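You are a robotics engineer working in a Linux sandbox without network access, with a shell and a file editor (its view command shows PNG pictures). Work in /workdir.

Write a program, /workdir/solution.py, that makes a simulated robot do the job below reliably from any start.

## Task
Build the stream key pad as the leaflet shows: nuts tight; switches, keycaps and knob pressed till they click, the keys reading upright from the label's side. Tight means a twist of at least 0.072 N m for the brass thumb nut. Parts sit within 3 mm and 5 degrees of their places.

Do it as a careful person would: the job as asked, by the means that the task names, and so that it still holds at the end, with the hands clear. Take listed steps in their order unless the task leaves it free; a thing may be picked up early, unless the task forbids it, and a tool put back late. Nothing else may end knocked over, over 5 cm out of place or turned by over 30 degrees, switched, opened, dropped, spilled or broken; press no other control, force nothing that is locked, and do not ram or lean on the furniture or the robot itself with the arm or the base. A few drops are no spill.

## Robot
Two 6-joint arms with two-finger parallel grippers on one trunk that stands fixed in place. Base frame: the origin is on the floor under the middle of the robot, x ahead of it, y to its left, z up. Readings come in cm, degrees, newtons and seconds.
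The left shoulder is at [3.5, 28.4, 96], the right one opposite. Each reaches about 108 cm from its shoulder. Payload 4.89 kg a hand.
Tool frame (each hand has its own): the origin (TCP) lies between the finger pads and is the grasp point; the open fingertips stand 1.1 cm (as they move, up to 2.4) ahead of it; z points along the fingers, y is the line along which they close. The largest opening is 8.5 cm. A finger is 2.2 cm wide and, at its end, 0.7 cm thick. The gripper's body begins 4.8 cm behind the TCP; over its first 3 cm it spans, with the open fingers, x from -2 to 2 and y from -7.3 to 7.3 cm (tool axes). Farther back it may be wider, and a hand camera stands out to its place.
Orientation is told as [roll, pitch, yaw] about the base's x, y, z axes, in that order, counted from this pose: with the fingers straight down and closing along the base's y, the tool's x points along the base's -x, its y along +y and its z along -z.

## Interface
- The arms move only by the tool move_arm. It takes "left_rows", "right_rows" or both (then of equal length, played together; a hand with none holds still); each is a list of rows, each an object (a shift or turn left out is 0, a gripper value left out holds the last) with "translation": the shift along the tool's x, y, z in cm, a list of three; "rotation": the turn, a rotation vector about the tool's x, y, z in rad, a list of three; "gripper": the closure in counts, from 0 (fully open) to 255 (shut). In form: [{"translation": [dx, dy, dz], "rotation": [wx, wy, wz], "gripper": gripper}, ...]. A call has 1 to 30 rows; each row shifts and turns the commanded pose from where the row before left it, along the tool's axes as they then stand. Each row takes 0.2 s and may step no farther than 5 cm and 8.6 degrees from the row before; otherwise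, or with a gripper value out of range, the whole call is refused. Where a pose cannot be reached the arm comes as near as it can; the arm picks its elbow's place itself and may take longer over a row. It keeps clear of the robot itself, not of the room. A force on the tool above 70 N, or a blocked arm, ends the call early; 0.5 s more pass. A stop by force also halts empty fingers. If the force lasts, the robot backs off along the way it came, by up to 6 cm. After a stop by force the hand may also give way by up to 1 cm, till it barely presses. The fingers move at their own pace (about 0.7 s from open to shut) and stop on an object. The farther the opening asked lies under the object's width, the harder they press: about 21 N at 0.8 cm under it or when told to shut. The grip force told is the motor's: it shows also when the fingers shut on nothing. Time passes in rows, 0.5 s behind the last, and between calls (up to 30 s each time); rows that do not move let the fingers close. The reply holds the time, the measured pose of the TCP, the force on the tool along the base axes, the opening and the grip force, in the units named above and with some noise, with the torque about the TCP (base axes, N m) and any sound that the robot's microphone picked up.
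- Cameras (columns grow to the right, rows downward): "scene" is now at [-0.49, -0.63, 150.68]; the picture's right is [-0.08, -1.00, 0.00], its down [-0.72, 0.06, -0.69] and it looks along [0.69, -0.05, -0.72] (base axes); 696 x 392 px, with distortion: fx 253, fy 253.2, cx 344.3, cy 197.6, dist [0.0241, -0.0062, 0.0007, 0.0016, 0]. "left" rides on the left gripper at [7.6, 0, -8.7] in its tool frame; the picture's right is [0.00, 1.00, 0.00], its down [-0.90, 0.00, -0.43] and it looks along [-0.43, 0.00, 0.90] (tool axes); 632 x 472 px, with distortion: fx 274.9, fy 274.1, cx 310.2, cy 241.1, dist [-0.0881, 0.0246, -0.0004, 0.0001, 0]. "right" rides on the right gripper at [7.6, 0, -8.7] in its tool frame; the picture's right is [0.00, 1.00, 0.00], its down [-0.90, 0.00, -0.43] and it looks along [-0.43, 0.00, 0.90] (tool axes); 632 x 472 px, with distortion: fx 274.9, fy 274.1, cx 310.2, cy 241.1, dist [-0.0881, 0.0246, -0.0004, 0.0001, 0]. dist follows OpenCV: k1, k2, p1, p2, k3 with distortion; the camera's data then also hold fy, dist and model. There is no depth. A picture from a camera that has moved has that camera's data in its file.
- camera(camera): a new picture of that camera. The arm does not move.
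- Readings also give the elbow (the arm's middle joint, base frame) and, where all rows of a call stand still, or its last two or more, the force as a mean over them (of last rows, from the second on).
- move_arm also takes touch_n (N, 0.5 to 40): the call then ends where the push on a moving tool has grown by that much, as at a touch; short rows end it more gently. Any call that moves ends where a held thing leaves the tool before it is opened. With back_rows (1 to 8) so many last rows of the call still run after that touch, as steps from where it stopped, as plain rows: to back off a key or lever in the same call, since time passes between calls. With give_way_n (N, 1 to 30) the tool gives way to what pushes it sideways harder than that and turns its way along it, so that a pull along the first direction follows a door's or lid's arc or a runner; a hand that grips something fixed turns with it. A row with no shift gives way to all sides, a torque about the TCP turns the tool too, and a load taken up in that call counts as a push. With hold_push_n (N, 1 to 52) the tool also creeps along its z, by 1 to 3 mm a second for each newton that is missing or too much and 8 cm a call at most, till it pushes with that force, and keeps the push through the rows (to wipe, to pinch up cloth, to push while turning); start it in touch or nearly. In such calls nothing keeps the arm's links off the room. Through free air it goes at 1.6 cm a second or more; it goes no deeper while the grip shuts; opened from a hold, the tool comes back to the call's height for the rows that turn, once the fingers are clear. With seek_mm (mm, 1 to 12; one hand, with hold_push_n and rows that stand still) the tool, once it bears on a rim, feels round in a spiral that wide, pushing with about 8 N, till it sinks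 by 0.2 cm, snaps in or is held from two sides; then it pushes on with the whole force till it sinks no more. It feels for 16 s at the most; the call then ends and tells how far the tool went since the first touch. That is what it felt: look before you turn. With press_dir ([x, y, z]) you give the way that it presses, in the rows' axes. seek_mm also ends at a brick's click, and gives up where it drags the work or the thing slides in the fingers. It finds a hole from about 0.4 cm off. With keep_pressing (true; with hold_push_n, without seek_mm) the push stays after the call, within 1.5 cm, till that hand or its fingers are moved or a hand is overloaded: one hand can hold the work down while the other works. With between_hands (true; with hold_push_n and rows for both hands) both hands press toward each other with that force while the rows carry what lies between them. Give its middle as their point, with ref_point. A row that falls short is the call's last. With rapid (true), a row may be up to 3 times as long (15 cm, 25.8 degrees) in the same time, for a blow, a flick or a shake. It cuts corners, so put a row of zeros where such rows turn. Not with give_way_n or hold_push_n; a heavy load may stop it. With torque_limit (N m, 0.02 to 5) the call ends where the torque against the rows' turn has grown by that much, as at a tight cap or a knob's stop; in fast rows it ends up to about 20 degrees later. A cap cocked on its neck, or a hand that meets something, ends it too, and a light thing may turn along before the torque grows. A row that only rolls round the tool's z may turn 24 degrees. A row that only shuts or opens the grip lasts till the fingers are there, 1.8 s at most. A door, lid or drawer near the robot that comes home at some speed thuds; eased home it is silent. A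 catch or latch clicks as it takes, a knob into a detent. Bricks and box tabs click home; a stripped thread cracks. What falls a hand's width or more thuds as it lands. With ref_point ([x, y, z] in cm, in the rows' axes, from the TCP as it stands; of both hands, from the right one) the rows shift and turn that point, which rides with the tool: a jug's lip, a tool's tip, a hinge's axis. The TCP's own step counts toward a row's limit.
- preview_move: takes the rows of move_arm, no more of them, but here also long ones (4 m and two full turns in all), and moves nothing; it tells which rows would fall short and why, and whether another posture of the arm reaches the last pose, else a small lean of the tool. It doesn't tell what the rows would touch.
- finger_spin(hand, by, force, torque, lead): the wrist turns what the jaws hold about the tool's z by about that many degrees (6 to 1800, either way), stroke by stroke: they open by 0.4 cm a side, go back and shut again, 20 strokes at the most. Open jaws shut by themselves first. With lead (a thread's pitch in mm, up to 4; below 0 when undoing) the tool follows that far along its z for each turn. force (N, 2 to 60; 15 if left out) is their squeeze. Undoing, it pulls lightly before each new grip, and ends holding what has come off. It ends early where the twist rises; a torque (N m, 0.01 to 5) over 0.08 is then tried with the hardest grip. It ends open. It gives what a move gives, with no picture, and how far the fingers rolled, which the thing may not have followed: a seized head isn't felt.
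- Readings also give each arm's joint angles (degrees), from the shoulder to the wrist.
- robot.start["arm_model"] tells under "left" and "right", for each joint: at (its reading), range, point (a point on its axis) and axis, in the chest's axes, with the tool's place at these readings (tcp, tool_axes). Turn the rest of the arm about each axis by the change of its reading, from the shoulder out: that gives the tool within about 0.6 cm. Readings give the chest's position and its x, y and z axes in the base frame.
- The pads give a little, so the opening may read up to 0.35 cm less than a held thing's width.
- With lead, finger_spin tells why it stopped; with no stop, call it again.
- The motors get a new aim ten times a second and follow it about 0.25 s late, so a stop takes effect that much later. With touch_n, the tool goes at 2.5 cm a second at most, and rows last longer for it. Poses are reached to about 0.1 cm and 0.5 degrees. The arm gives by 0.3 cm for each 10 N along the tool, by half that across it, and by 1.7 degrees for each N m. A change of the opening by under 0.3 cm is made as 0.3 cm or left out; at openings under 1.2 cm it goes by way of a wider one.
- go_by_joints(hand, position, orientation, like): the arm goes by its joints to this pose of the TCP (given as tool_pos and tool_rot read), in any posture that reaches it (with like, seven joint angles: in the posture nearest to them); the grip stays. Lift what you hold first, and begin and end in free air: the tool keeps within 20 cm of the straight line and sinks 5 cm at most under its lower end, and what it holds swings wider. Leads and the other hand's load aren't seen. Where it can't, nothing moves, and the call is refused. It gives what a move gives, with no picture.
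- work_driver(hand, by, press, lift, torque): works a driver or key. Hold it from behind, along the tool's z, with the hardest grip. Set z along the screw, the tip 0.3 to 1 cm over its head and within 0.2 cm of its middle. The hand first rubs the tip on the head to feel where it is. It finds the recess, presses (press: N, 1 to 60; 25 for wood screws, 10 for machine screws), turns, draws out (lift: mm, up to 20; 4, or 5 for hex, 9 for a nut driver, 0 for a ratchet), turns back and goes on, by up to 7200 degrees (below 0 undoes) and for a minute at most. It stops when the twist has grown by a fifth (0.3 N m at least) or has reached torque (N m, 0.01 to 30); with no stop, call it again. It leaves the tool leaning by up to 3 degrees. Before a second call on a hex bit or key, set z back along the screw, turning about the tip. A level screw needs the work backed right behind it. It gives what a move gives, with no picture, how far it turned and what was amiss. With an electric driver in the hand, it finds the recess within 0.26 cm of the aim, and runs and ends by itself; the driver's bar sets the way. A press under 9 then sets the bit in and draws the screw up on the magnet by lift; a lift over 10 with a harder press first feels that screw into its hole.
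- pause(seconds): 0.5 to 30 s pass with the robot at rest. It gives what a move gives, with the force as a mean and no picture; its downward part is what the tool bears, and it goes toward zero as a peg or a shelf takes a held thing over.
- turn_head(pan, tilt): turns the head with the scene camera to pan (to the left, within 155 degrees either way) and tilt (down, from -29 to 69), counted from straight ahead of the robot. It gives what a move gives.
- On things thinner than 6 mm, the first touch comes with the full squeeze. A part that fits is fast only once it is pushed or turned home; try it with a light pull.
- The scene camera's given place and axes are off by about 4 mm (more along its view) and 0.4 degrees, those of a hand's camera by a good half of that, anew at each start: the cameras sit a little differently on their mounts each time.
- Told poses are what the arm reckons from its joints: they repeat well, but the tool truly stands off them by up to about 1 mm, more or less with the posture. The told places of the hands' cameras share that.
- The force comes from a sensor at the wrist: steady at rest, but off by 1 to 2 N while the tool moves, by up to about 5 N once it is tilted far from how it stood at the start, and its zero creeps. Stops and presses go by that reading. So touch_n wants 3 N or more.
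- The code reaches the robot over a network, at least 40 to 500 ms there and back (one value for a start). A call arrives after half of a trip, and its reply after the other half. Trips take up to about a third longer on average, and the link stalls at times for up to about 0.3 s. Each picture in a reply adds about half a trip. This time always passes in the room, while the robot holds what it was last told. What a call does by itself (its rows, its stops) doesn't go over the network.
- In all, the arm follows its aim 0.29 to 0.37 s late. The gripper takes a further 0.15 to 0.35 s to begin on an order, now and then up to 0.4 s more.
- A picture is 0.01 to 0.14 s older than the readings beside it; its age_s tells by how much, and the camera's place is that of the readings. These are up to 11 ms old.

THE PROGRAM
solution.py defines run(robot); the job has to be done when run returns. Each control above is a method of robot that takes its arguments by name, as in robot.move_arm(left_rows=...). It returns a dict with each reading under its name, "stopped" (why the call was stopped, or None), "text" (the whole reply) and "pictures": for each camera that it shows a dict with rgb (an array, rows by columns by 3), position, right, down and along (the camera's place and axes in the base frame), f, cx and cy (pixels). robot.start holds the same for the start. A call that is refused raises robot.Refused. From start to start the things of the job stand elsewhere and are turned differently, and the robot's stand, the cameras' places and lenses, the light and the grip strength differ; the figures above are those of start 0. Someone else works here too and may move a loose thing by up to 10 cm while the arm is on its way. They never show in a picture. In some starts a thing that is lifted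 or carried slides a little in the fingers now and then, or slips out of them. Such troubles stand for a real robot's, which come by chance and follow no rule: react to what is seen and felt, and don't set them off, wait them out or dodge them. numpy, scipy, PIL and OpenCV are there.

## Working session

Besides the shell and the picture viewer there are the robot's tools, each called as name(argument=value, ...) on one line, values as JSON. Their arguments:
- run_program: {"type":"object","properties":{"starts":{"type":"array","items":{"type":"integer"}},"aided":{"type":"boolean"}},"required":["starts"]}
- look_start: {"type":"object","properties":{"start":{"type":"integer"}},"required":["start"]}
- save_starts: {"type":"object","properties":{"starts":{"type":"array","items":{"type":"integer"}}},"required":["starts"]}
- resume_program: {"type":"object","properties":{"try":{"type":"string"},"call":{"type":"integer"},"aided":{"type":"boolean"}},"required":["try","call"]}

Start 0 reads:
clock: 0.0
left_tool_pos: [59.22, 18.56, 96.82]
left_tool_rot: [0.0, 0.0, -0.1]
left_contact_force: [0.0, 0.0, 0.0]
left_wrist_torque: [0.0, 0.0, 0.0]
left_gripper_width: 8.52
left_finger_force: 0.1
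left_joint angles: [10.4, 14.8, 0.0, 99.5, 114.3, 90.0, 10.4]
left_elbow: [16.5, 39.32, 137.09]
right_tool_pos: [50.77, -23.69, 104.74]
right_tool_rot: [0.0, 0.0, 0.0]
right_contact_force: [0.0, 0.0, 0.0]
right_wrist_torque: [0.0, 0.0, 0.0]
right_gripper_width: 8.52
right_finger_force: 0.0
right_joint angles: [6.2, -2.0, 0.0, 106.1, 104.0, 90.0, 6.2]
right_elbow: [4.4, -41.51, 138.5]
chest position: [-0.0, -0.0, 95.99]
chest axes: [[1.0, -0.0004, 0.0], [0.0004, 1.0, 0.0], [0.0, 0.0, 1.0]]
head pan, tilt: [-4.5, 46.0]
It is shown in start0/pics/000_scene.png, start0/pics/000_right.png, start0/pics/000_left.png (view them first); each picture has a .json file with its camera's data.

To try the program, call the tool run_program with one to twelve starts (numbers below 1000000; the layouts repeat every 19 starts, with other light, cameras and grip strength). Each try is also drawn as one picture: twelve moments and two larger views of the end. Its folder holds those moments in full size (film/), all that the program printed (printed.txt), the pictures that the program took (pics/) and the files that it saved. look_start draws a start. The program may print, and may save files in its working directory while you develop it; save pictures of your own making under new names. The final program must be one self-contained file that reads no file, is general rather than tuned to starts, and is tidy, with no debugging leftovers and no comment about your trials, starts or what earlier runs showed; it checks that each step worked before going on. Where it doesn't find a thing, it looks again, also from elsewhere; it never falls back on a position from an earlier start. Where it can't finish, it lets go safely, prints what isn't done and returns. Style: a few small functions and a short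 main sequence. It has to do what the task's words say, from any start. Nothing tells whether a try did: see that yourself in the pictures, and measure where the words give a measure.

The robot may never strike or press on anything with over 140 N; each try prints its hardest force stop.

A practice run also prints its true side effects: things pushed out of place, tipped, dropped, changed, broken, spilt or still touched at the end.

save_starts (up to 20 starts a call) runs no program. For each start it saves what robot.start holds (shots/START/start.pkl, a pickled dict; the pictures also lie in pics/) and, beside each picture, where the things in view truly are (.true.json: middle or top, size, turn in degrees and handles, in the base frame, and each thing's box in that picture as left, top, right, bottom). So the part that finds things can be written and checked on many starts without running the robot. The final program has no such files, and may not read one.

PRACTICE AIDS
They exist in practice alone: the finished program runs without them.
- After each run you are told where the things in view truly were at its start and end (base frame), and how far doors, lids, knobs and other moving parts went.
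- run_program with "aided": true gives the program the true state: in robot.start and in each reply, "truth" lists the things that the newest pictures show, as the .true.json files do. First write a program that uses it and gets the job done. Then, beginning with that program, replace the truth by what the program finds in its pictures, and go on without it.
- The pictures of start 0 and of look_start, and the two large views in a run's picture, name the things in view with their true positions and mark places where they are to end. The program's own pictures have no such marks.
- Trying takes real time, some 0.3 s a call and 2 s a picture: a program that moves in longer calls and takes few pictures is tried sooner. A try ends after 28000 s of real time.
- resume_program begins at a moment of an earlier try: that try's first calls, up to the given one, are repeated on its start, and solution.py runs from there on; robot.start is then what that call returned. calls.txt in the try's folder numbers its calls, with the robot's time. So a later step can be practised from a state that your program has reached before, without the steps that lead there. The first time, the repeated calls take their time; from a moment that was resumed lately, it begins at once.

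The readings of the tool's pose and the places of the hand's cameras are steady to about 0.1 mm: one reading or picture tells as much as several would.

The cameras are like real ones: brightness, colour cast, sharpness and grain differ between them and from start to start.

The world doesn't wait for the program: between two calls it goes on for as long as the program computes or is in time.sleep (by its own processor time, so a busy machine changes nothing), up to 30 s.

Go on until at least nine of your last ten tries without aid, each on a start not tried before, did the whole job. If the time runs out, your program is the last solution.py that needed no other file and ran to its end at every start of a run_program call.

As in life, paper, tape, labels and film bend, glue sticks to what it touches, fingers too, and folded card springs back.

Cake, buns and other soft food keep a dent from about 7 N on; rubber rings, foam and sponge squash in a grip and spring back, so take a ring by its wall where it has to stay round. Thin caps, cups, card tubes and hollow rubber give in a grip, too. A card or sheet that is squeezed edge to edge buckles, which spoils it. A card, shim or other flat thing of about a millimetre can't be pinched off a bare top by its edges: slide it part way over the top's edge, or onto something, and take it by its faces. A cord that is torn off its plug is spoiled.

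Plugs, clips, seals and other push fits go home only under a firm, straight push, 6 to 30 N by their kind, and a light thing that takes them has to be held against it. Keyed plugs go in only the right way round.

```bash
cd /workdir; ls -laR . | head -50; cat start0/pics/*.json; nproc; free -g; python3 -V; pip list 2>/dev/null
```

```text
.:
total 16
drwxr-xr-x  4 agent agent 4096 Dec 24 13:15 .
drwxr-xr-x 22 root  root  4096 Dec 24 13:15 ..
drwxr-xr-x  2 agent agent 4096 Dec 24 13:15 pics
drwxr-xr-x  3 agent agent 4096 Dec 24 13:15 start0

./pics:
total 8
drwxr-xr-x 2 agent agent 4096 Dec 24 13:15 .
drwxr-xr-x 4 agent agent 4096 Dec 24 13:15 ..

./start0:
total 12
drwxr-xr-x 3 agent agent 4096 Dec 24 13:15 .
drwxr-xr-x 4 agent agent 4096 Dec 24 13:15 ..
drwxr-xr-x 2 agent agent 4096 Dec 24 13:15 pics

./start0/pics:
total 1172
drwxr-xr-x 2 agent agent   4096 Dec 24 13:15 .
drwxr-xr-x 3 agent agent   4096 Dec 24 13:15 ..
-rw-r--r-- 1 agent agent    274 Jan  1  1970 000_left.json
-rw-r--r-- 1 agent agent 355364 Jan  1  1970 000_left.png
-rw-r--r-- 1 agent agent    275 Jan  1  1970 000_right.json
-rw-r--r-- 1 agent agent 395044 Jan  1  1970 000_right.png
-rw-r--r-- 1 agent agent    273 Jan  1  1970 000_scene.json
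-rw-r--r-- 1 agent agent 423553 Jan  1  1970 000_scene.png
{"position": [51.68, 18.54, 105.52], "right": [0.0021, 1.0, -0.0005], "down": [0.9025, -0.0016, 0.4306], "along": [0.4306, -0.0014, -0.9025], "f": 274.9, "cx": 310.2, "cy": 241.1, "fy": 274.1, "dist": [-0.0881, 0.0246, -0.0004, 0.0001, 0], "model": "radial", "age_s": 0.025}{"position": [43.14, -23.59, 113.54], "right": [0.0012, 1.0, -0.0001], "down": [0.9031, -0.0011, 0.4294], "along": [0.4294, -0.0007, -0.9031], "f": 274.9, "cx": 310.2, "cy": 241.1, "fy": 274.1, "dist": [-0.0881, 0.0246, -0.0004, 0.0001, 0], "model": "radial", "age_s": 0.029}{"position": [-0.49, -0.63, 150.68], "right": [-0.0781, -0.9969, 0.0], "down": [-0.7168, 0.0561, -0.695], "along": [0.6929, -0.0543, -0.719], "f": 253.0, "cx": 344.3, "cy": 197.6, "fy": 253.2, "dist": [0.0241, -0.0062, 0.0007, 0.0016, 0], "model": "radial", "age_s": 0.025}2
               total        used        free      shared  buff/cache   available
Mem:               3           0           3           0           0           3
Swap:              0           0           0
Python 3.13.15
```

View /workdir/start0/pics/000_scene.png

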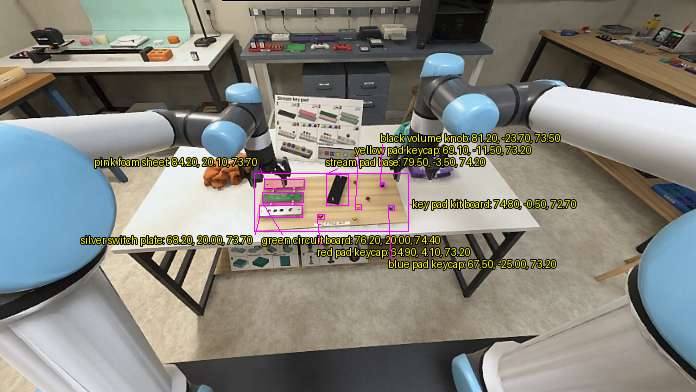

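View /workdir/start0/pics/000_left.png

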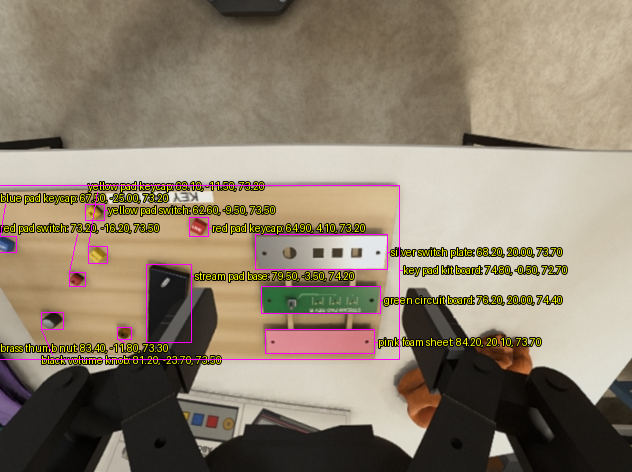

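View /workdir/start0/pics/000_right.png

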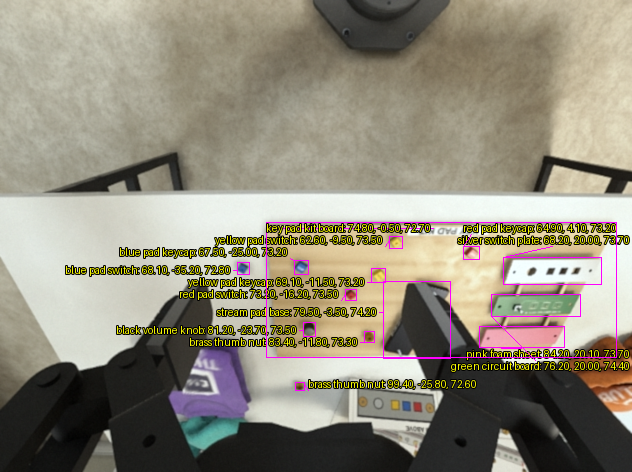

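save_starts(starts=[0,1,2,3,4,5,6,7,8,9,10,11,12,13,14,15,16,17,18])

```text
shots/0: start.pkl, pics/000_scene.true.json, pics/000_right.true.json, pics/000_left.true.json
shots/1: start.pkl, pics/000_scene.true.json, pics/000_right.true.json, pics/000_left.true.json
shots/2: start.pkl, pics/000_scene.true.json, pics/000_right.true.json, pics/000_left.true.json
shots/3: start.pkl, pics/000_scene.true.json, pics/000_right.true.json, pics/000_left.true.json
shots/4: start.pkl, pics/000_scene.true.json, pics/000_right.true.json, pics/000_left.true.json
shots/5: start.pkl, pics/000_scene.true.json, pics/000_right.true.json, pics/000_left.true.json
shots/6: start.pkl, pics/000_scene.true.json, pics/000_right.true.json, pics/000_left.true.json
shots/7: start.pkl, pics/000_scene.true.json, pics/000_right.true.json, pics/000_left.true.json
shots/8: start.pkl, pics/000_scene.true.json, pics/000_right.true.json, pics/000_left.true.json
shots/9: start.pkl, pics/000_scene.true.json, pics/000_right.true.json, pics/000_left.true.json
shots/10: start.pkl, pics/000_scene.true.json, pics/000_right.true.json, pics/000_left.true.json
shots/11: start.pkl, pics/000_scene.true.json, pics/000_right.true.json, pics/000_left.true.json
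shots/12: start.pkl, pics/000_scene.true.json, pics/000_right.true.json, pics/000_left.true.json
shots/13: start.pkl, pics/000_scene.true.json, pics/000_right.true.json, pics/000_left.true.json
shots/14: start.pkl, pics/000_scene.true.json, pics/000_right.true.json, pics/000_left.true.json
shots/15: start.pkl, pics/000_scene.true.json, pics/000_right.true.json, pics/000_left.true.json
shots/16: start.pkl, pics/000_scene.true.json, pics/000_right.true.json, pics/000_left.true.json
shots/17: start.pkl, pics/000_scene.true.json, pics/000_right.true.json, pics/000_left.true.json
shots/18: start.pkl, pics/000_scene.true.json, pics/000_right.true.json, pics/000_left.true.json
```

```bash
cd /workdir; ls -R shots/0; for f in shots/0/pics/*.true.json; do echo $f; cat $f; echo; done; python3 -c "
import pickle
s=pickle.load(open('shots/0/start.pkl','rb'))
for k,v in s.items():
    if k=='pictures':
        for c,p in v.items(): print(c,{a:(b if a!='rgb' else b.shape) for a,b in p.items()})
    else: print(k,repr(v))
"; python3 -c "import cv2,scipy,numpy,PIL;print(cv2.__version__,scipy.__version__,numpy.__version__,PIL.__version__)"; python3 -c "import matplotlib"; which gcc cc g++
```

```text
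shots/0:
pics
start.pkl

shots/0/pics:
000_left.json
000_left.png
000_left.true.json
000_right.json
000_right.png
000_right.true.json
000_scene.json
000_scene.png
000_scene.true.json
shots/0/pics/000_left.true.json
{"time_s": 0.0, "things": [{"name": "stream pad base", "centre": [79.5, -3.5, 74.2], "size": [17.2, 5.6, 3.0], "yaw": -17.0, "tilt": 0, "foot_top_z": [72.7, 75.7], "box": [146, 264, 191, 342]}, {"name": "pink foam sheet", "centre": [84.2, 20.1, 73.7], "size": [16.8, 4.8, 0.4], "yaw": -90.0, "tilt": 0, "foot_top_z": [73.5, 73.9], "box": [265, 329, 374, 353]}, {"name": "green circuit board", "centre": [76.2, 20.0, 74.4], "size": [16.8, 4.8, 1.9], "yaw": -90.0, "tilt": 0, "foot_top_z": [73.5, 75.4], "box": [261, 286, 380, 313]}, {"name": "silver switch plate", "centre": [68.2, 20.0, 73.7], "size": [16.8, 4.8, 0.5], "yaw": -90.0, "tilt": 0, "foot_top_z": [73.5, 74.0], "box": [255, 234, 387, 269]}, {"name": "brass thumb nut", "centre": [83.4, -11.8, 73.3], "size": [1.9, 1.8, 1.2], "yaw": -76.0, "tilt": 0, "foot_top_z": [72.7, 73.9], "box": [117, 327, 131, 339]}, {"name": "brass thumb nut", "centre": [99.4, -25.8, 72.6], "size": [1.9, 1.8, 1.2], "yaw": -15.0, "tilt": 0, "foot_top_z": [72.0, 73.2]}, {"name": "red pad switch", "centre": [73.2, -16.2, 73.5], "size": [1.6, 1.6, 1.5], "yaw": 133.0, "tilt": 0, "foot_top_z": [72.7, 74.2], "box": [69, 272, 85, 286]}, {"name": "red pad keycap", "centre": [64.9, 4.1, 73.2], "size": [1.8, 1.8, 1.0], "yaw": 56.0, "tilt": 0, "foot_top_z": [72.7, 73.6], "box": [189, 217, 208, 236]}, {"name": "blue pad switch", "centre": [68.1, -35.2, 72.8], "size": [1.6, 1.6, 1.5], "yaw": 147.0, "tilt": 0, "foot_top_z": [72.0, 73.5]}, {"name": "blue pad keycap", "centre": [67.5, -25.0, 73.2], "size": [1.8, 1.8, 1.0], "yaw": 54.0, "tilt": 0, "foot_top_z":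 [72.7, 73.6], "box": [-5, 236, 16, 252]}, {"name": "yellow pad switch", "centre": [62.6, -9.5, 73.5], "size": [1.6, 1.6, 1.5], "yaw": 128.0, "tilt": 0, "foot_top_z": [72.7, 74.2], "box": [85, 204, 104, 220]}, {"name": "yellow pad keycap", "centre": [69.1, -11.5, 73.2], "size": [1.8, 1.8, 1.0], "yaw": 38.0, "tilt": 0, "foot_top_z": [72.7, 73.6], "box": [88, 246, 107, 263]}, {"name": "black volume knob", "centre": [81.2, -23.7, 73.5], "size": [2.2, 2.2, 1.6], "yaw": -9.0, "tilt": 0, "foot_top_z": [72.7, 74.3], "box": [41, 312, 63, 329]}, {"name": "key pad kit board", "centre": [74.8, -0.5, 72.7], "size": [60.0, 30.0, 1.5], "yaw": -90.0, "tilt": 0, "foot_top_z": [72.0, 73.5], "box": [-15, 185, 399, 359]}]}
shots/0/pics/000_right.true.json
{"time_s": 0.0, "things": [{"name": "stream pad base", "centre": [79.5, -3.5, 74.2], "size": [17.2, 5.6, 3.0], "yaw": -17.0, "tilt": 0, "foot_top_z": [72.7, 75.7], "box": [383, 281, 450, 358]}, {"name": "pink foam sheet", "centre": [84.2, 20.1, 73.7], "size": [16.8, 4.8, 0.4], "yaw": -90.0, "tilt": 0, "foot_top_z": [73.5, 73.9], "box": [479, 326, 564, 347]}, {"name": "green circuit board", "centre": [76.2, 20.0, 74.4], "size": [16.8, 4.8, 1.9], "yaw": -90.0, "tilt": 0, "foot_top_z": [73.5, 75.4], "box": [491, 294, 580, 316]}, {"name": "silver switch plate", "centre": [68.2, 20.0, 73.7], "size": [16.8, 4.8, 0.5], "yaw": -90.0, "tilt": 0, "foot_top_z": [73.5, 74.0], "box": [503, 257, 601, 284]}, {"name": "brass thumb nut", "centre": [83.4, -11.8, 73.3], "size": [1.9, 1.8, 1.2], "yaw": -76.0, "tilt": 0, "foot_top_z": [72.7, 73.9], "box": [364, 331, 374, 342]}, {"name": "brass thumb nut", "centre": [99.4, -25.8, 72.6], "size": [1.9, 1.8, 1.2], "yaw": -15.0, "tilt": 0, "foot_top_z": [72.0, 73.2], "box": [295, 382, 304, 390]}, {"name": "red pad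 switch", "centre": [73.2, -16.2, 73.5], "size": [1.6, 1.6, 1.5], "yaw": 133.0, "tilt": 0, "foot_top_z": [72.7, 74.2], "box": [345, 289, 356, 300]}, {"name": "red pad keycap", "centre": [64.9, 4.1, 73.2], "size": [1.8, 1.8, 1.0], "yaw": 56.0, "tilt": 0, "foot_top_z": [72.7, 73.6], "box": [463, 246, 479, 259]}, {"name": "blue pad switch", "centre": [68.1, -35.2, 72.8], "size": [1.6, 1.6, 1.5], "yaw": 147.0, "tilt": 0, "foot_top_z": [72.0, 73.5], "box": [237, 262, 249, 274]}, {"name": "blue pad keycap", "centre": [67.5, -25.0, 73.2], "size": [1.8, 1.8, 1.0], "yaw": 54.0, "tilt": 0, "foot_top_z": [72.7, 73.6], "box": [294, 260, 308, 274]}, {"name": "yellow pad switch", "centre": [62.6, -9.5, 73.5], "size": [1.6, 1.6, 1.5], "yaw": 128.0, "tilt": 0, "foot_top_z": [72.7, 74.2], "box": [389, 236, 402, 248]}, {"name": "yellow pad keycap", "centre": [69.1, -11.5, 73.2], "size": [1.8, 1.8, 1.0], "yaw": 38.0, "tilt": 0, "foot_top_z": [72.7, 73.6], "box": [371, 268, 385, 282]}, {"name": "black volume knob", "centre": [81.2, -23.7, 73.5], "size": [2.2, 2.2, 1.6], "yaw": -9.0, "tilt": 0, "foot_top_z": [72.7, 74.3], "box": [303, 322, 315, 336]}, {"name": "key pad kit board", "centre": [74.8, -0.5, 72.7], "size": [60.0, 30.0, 1.5], "yaw": -90.0, "tilt": 0, "foot_top_z": [72.0, 73.5], "box": [266, 222, 616, 357]}]}
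shots/0/pics/000_scene.true.json
{"time_s": 0.0, "things": [{"name": "stream pad base", "centre": [79.5, -3.5, 74.2], "size": [17.2, 5.6, 3.0], "yaw": -17.0, "tilt": 0, "foot_top_z": [72.7, 75.7], "box": [326, 174, 348, 205]}, {"name": "pink foam sheet", "centre": [84.2, 20.1, 73.7], "size": [16.8, 4.8, 0.4], "yaw": -90.0, "tilt": 0, "foot_top_z": [73.5, 73.9], "box": [264, 179, 304, 189]}, {"name": "green circuit board", "centre": [76.2, 20.0, 74.4], "size": [16.8, 4.8, 1.9], "yaw": -90.0, "tilt": 0, "foot_top_z": [73.5, 75.4], "box": [262, 192, 303, 202]}, {"name": "silver switch plate", "centre": [68.2, 20.0, 73.7], "size": [16.8, 4.8, 0.5], "yaw": -90.0, "tilt": 0, "foot_top_z": [73.5, 74.0], "box": [259, 205, 302, 217]}, {"name": "brass thumb nut", "centre": [83.4, -11.8, 73.3], "size": [1.9, 1.8, 1.2], "yaw": -76.0, "tilt": 0, "foot_top_z": [72.7, 73.9]}, {"name": "brass thumb nut", "centre": [99.4, -25.8, 72.6], "size": [1.9, 1.8, 1.2], "yaw": -15.0, "tilt": 0, "foot_top_z": [72.0, 73.2]}, {"name": "red pad switch", "centre": [73.2, -16.2, 73.5], "size": [1.6, 1.6, 1.5], "yaw": 133.0, "tilt": 0, "foot_top_z": [72.7, 74.2]}, {"name": "red pad keycap", "centre": [64.9, 4.1, 73.2], "size": [1.8, 1.8, 1.0], "yaw": 56.0, "tilt": 0, "foot_top_z": [72.7, 73.6], "box": [317, 214, 324, 219]}, {"name": "blue pad switch", "centre": [68.1, -35.2, 72.8], "size": [1.6, 1.6, 1.5], "yaw": 147.0, "tilt": 0, "foot_top_z": [72.0, 73.5]}, {"name": "blue pad keycap", "centre": [67.5, -25.0, 73.2], "size": [1.8, 1.8, 1.0], "yaw": 54.0, "tilt": 0, "foot_top_z": [72.7, 73.6], "box": [388, 205, 394, 210]}, {"name": "yellow pad switch", "centre": [62.6, -9.5, 73.5], "size": [1.6, 1.6, 1.5], "yaw": 128.0, "tilt": 0, "foot_top_z": [72.7, 74.2]}, {"name": "yellow pad keycap", "centre": [69.1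, -11.5, 73.2], "size": [1.8, 1.8, 1.0], "yaw": 38.0, "tilt": 0, "foot_top_z": [72.7, 73.6], "box": [355, 204, 361, 209]}, {"name": "black volume knob", "centre": [81.2, -23.7, 73.5], "size": [2.2, 2.2, 1.6], "yaw": -9.0, "tilt": 0, "foot_top_z": [72.7, 74.3], "box": [380, 182, 384, 187]}, {"name": "key pad kit board", "centre": [74.8, -0.5, 72.7], "size": [60.0, 30.0, 1.5], "yaw": -90.0, "tilt": 0, "foot_top_z": [72.0, 73.5], "box": [254, 173, 408, 231]}]}
stopped None
text 'clock: 0.0\nleft_tool_pos: [59.22, 18.56, 96.82]\nleft_tool_rot: [0.0, 0.0, -0.1]\nleft_contact_force: [0.0, 0.0, 0.0]\nleft_wrist_torque: [0.0, 0.0, 0.0]\nleft_gripper_width: 8.52\nleft_finger_force: 0.1\nleft_joint angles: [10.4, 14.8, 0.0, 99.5, 114.3, 90.0, 10.4]\nleft_elbow: [16.5, 39.32, 137.09]\nright_tool_pos: [50.77, -23.69, 104.74]\nright_tool_rot: [0.0, 0.0, 0.0]\nright_contact_force: [0.0, 0.0, 0.0]\nright_wrist_torque: [0.0, 0.0, 0.0]\nright_gripper_width: 8.52\nright_finger_force: 0.0\nright_joint angles: [6.2, -2.0, 0.0, 106.1, 104.0, 90.0, 6.2]\nright_elbow: [4.4, -41.51, 138.5]\nchest position: [-0.0, -0.0, 95.99]\nchest axes: [[1.0, -0.0004, 0.0], [0.0004, 1.0, 0.0], [0.0, 0.0, 1.0]]\nhead pan, tilt: [-4.5, 46.0]'
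clock 0.0
left_tool_pos [59.22, 18.56, 96.82]
left_tool_rot [0.0, 0.0, -0.1]
left_contact_force [0.0, 0.0, 0.0]
left_wrist_torque [0.0, 0.0, 0.0]
left_gripper_width 8.52
left_finger_force 0.1
left_joint angles [10.4, 14.8, 0.0, 99.5, 114.3, 90.0, 10.4]
left_elbow [16.5, 39.32, 137.09]
right_tool_pos [50.77, -23.69, 104.74]
right_tool_rot [0.0, 0.0, 0.0]
right_contact_force [0.0, 0.0, 0.0]
right_wrist_torque [0.0, 0.0, 0.0]
right_gripper_width 8.52
right_finger_force 0.0
right_joint angles [6.2, -2.0, 0.0, 106.1, 104.0, 90.0, 6.2]
right_elbow [4.4, -41.51, 138.5]
chest position [-0.0, -0.0, 95.99]
chest axes [[1.0, -0.0004, 0.0], [0.0004, 1.0, 0.0], [0.0, 0.0, 1.0]]
head pan, tilt [-4.5, 46.0]
scene {'position': array([ -0.49,  -0.63, 150.68]), 'right': array([-0.0781, -0.9969,  0.    ]), 'down': array([-0.7168,  0.0561, -0.695 ]), 'along': array([ 0.6929, -0.0543, -0.719 ]), 'f': 253.0, 'cx': 344.3, 'cy': 197.6, 'fy': 253.2, 'dist': array([ 0.0241, -0.0062,  0.0007,  0.0016,  0.    ]), 'model': 'radial', 'age_s': 0.025, 'rgb': (392, 696, 3)}
right {'position': array([ 43.14, -23.59, 113.54]), 'right': array([ 1.2e-03,  1.0e+00, -1.0e-04]), 'down': array([ 0.9031, -0.0011,  0.4294]), 'along': array([ 4.294e-01, -7.000e-04, -9.031e-01]), 'f': 274.9, 'cx': 310.2, 'cy': 241.1, 'fy': 274.1, 'dist': array([-0.0881,  0.0246, -0.0004,  0.0001,  0.    ]), 'model': 'radial', 'age_s': 0.029, 'rgb': (472, 632, 3)}
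left {'position': array([ 51.68,  18.54, 105.52]), 'right': array([ 2.1e-03,  1.0e+00, -5.0e-04]), 'down': array([ 0.9025, -0.0016,  0.4306]), 'along': array([ 0.4306, -0.0014, -0.9025]), 'f': 274.9, 'cx': 310.2, 'cy': 241.1, 'fy': 274.1, 'dist': array([-0.0881,  0.0246, -0.0004,  0.0001,  0.    ]), 'model': 'radial', 'age_s': 0.025, 'rgb': (472, 632, 3)}
arm_model {'left': {'at': [10.43, 14.75, 0.0, 99.49, 114.27, 90.0, 10.37], 'range': [[-170.0, 170.0], [-95.0, 112.0], [0.0, 0.0], [2.0, 164.0], [-66.0, 273.0], [-170.0, 170.0], [-175.0, 175.0]], 'point': [[6.0, 42.0, 0.0], [3.5, 28.43, 0.0], [3.5, 28.43, 0.0], [16.52, 39.35, 41.1], [51.67, 32.88, 25.01], [49.37, 20.39, 25.01], [59.21, 18.58, 15.01]], 'axis': [[0.0, 0.0, -1.0], [0.181, 0.9835, 0.0], [0.0, 0.0, 0.0], [0.181, 0.9835, 0.0], [-0.181, -0.9835, 0.0], [0.9835, -0.181, 0.0006], [-0.0006, 0.0, 1.0]], 'slides': [False, False, False, False, False, False, False], 'tcp': [59.22, 18.58, 0.81], 'tool_axes': [[-1.0, 0.0011, -0.0006], [0.0011, 1.0, 0.0], [0.0006, 0.0, -1.0]]}, 'right': {'at': [6.17, -2.04, 0.0, 106.09, 104.02, 89.98, 6.18], 'range': [[-170.0, 170.0], [-95.0, 112.0], [0.0, 0.0], [2.0, 164.0], [-66.0, 273.0], [-170.0, 170.0], [-175.0, 175.0]], 'point': [[6.0, -42.0, 0.0], [4.52, -28.28, 0.0], [4.52, -28.28, 0.0], [4.42, -41.47, 42.47], [42.23, -37.38, 32.96], [40.86, -24.76, 32.96], [50.8, -23.68, 22.96]], 'axis': [[0.0, 0.0, 1.0], [-0.1074, 0.9942, 0.0], [0.0, 0.0, 0.0], [-0.1074, 0.9942, 0.0], [0.1074, -0.9942, 0.0], [-0.9942, -0.1074, 0.0004], [-0.0004, 0.0004, -1.0]], 'slides': [False, False, False, False, False, False, False], 'tcp': [50.79, -23.67, 8.75], 'tool_axes': [[-1.0, 0.0003, 0.0004], [0.0003, 1.0, 0.0004], [-0.0004, 0.0004, -1.0]]}}
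4.12.0 1.16.1 2.3.5 12.3.0Traceback (most recent call last):
  File "<string>", line 1, in <module>
    import matplotlib
ModuleNotFoundError: No module named 'matplotlib'
which: no gcc in (/usr/local/sbin:/usr/local/bin:/usr/sbin:/usr/bin:/sbin:/bin)
which: no cc in (/usr/local/sbin:/usr/local/bin:/usr/sbin:/usr/bin:/sbin:/bin)
which: no g++ in (/usr/local/sbin:/usr/local/bin:/usr/sbin:/usr/bin:/sbin:/bin)
```

```bash
cd /workdir; mkdir -p tools scratch; python3 - <<'E'
import json,glob
from PIL import Image
for s in range(19):
    d={}
    for c in ('scene','left','right'):
        for t in json.load(open(f'shots/{s}/pics/000_{c}.true.json'))['things']:
            d[(t['name'],tuple(t['centre']))]=t
    print('---',s)
    for (n,c),t in d.items(): print('  ',n,c,t['size'],t['yaw'],t['tilt'],t['foot_top_z'])
E
```

```text
--- 0
   stream pad base (79.5, -3.5, 74.2) [17.2, 5.6, 3.0] -17.0 0 [72.7, 75.7]
   pink foam sheet (84.2, 20.1, 73.7) [16.8, 4.8, 0.4] -90.0 0 [73.5, 73.9]
   green circuit board (76.2, 20.0, 74.4) [16.8, 4.8, 1.9] -90.0 0 [73.5, 75.4]
   silver switch plate (68.2, 20.0, 73.7) [16.8, 4.8, 0.5] -90.0 0 [73.5, 74.0]
   brass thumb nut (83.4, -11.8, 73.3) [1.9, 1.8, 1.2] -76.0 0 [72.7, 73.9]
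   brass thumb nut (99.4, -25.8, 72.6) [1.9, 1.8, 1.2] -15.0 0 [72.0, 73.2]
   red pad switch (73.2, -16.2, 73.5) [1.6, 1.6, 1.5] 133.0 0 [72.7, 74.2]
   red pad keycap (64.9, 4.1, 73.2) [1.8, 1.8, 1.0] 56.0 0 [72.7, 73.6]
   blue pad switch (68.1, -35.2, 72.8) [1.6, 1.6, 1.5] 147.0 0 [72.0, 73.5]
   blue pad keycap (67.5, -25.0, 73.2) [1.8, 1.8, 1.0] 54.0 0 [72.7, 73.6]
   yellow pad switch (62.6, -9.5, 73.5) [1.6, 1.6, 1.5] 128.0 0 [72.7, 74.2]
   yellow pad keycap (69.1, -11.5, 73.2) [1.8, 1.8, 1.0] 38.0 0 [72.7, 73.6]
   black volume knob (81.2, -23.7, 73.5) [2.2, 2.2, 1.6] -9.0 0 [72.7, 74.3]
   key pad kit board (74.8, -0.5, 72.7) [60.0, 30.0, 1.5] -90.0 0 [72.0, 73.5]
--- 1
   stream pad base (75.4, 6.9, 74.2) [17.2, 5.6, 3.0] -3.0 0 [72.7, 75.7]
   pink foam sheet (89.5, 24.5, 73.7) [16.8, 4.8, 0.4] -90.0 0 [73.5, 73.9]
   green circuit board (81.5, 24.5, 74.4) [16.8, 4.8, 1.9] -90.0 0 [73.5, 75.4]
   silver switch plate (73.5, 24.5, 73.7) [16.8, 4.8, 0.5] -90.0 0 [73.5, 74.0]
   brass thumb nut (103.8, -24.0, 72.6) [1.9, 1.8, 1.2] 23.0 0 [72.0, 73.2]
   brass thumb nut (90.7, -24.1, 73.3) [1.9, 1.8, 1.2] -134.0 0 [72.7, 73.9]
   red pad switch (79.1, -25.7, 73.5) [1.6, 1.6, 1.5] 101.0 0 [72.7, 74.2]
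   red pad keycap (74.0, -14.0, 73.2) [1.8, 1.8, 1.0] 130.0 0 [72.7, 73.6]
   blue pad switch (66.3, -23.1, 73.5) [1.6, 1.6, 1.5] -12.0 0 [72.7, 74.2]
   blue pad keycap (67.2, -0.4, 73.2) [1.8, 1.8, 1.0] -88.0 0 [72.7, 73.6]
   yellow pad switch (67.6, -12.7, 73.5) [1.6, 1.6, 1.5] 165.0 0 [72.7, 74.2]
   yellow pad keycap (65.9, 13.6, 73.2) [1.8, 1.8, 1.0] -150.0 0 [72.7, 73.6]
   key pad kit board (80.0, 4.0, 72.7) [60.0, 30.0, 1.5] -90.0 0 [72.0, 73.5]
   folded purple t-shirt (102.0, -43.2, 75.1) [21.5, 24.4, 2.1] -89.0 0 [74.1, 76.1]
   folded purple t-shirt (101.4, -42.6, 73.0) [21.5, 24.4, 2.1] -91.0 0 [72.0, 74.1]
--- 2
   stream pad base (78.1, 4.5, 74.2) [17.2, 5.6, 3.0] -101.0 0 [72.7, 75.7]
   pink foam sheet (84.5, 29.5, 73.7) [16.8, 4.8, 0.4] -90.0 0 [73.5, 73.9]
   green circuit board (76.5, 29.5, 74.4) [16.8, 4.8, 1.9] -90.0 0 [73.5, 75.4]
   silver switch plate (68.5, 29.5, 73.7) [16.8, 4.8, 0.5] -90.0 0 [73.5, 74.0]
   brass thumb nut (90.7, 8.2, 72.9) [1.9, 1.8, 1.2] 2.0 46 [71.8, 74.0]
   brass thumb nut (85.4, -6.7, 73.3) [1.9, 1.8, 1.2] -111.0 0 [72.7, 73.9]
   red pad switch (58.7, 0.3, 72.7) [1.6, 1.6, 1.5] -90.0 100 [71.8, 73.6]
   red pad keycap (70.1, -8.8, 73.2) [1.8, 1.8, 1.0] 115.0 0 [72.7, 73.6]
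   blue pad switch (62.7, -6.7, 73.5) [1.6, 1.6, 1.5] 137.0 0 [72.7, 74.2]
   blue pad keycap (66.1, 8.2, 73.2) [1.8, 1.8, 1.0] -177.0 0 [72.7, 73.6]
   yellow pad switch (66.7, -14.5, 73.5) [1.6, 1.6, 1.5] -125.0 0 [72.7, 74.2]
   yellow pad keycap (68.6, 11.9, 73.2) [1.8, 1.8, 1.0] 100.0 0 [72.7, 73.6]
   black volume knob (94.1, -4.7, 72.8) [2.2, 2.2, 1.6] 48.0 0 [72.0, 73.6]Traceback (most recent call last):
  File "<stdin>", line 9, in <module>
KeyError: 'size'
```

```bash
cd /workdir; python3 - <<'E'
from PIL import Image
ims=[Image.open(f'shots/{s}/pics/000_scene.png') for s in range(19)]
print(ims[0].size)
W=Image.new('RGB',(4*500,5*300))
for i,im in enumerate(ims):
    W.paste(im.crop((180,60,520,264)).resize((500,300),Image.LANCZOS),((i%4)*500,(i//4)*300))
W.save('scratch/all_scene.png')
ims[0].crop((250,80,420,240)).resize((1190,1120),Image.LANCZOS).save('scratch/leaf0.png')
E
```

```text
(696, 392)
```

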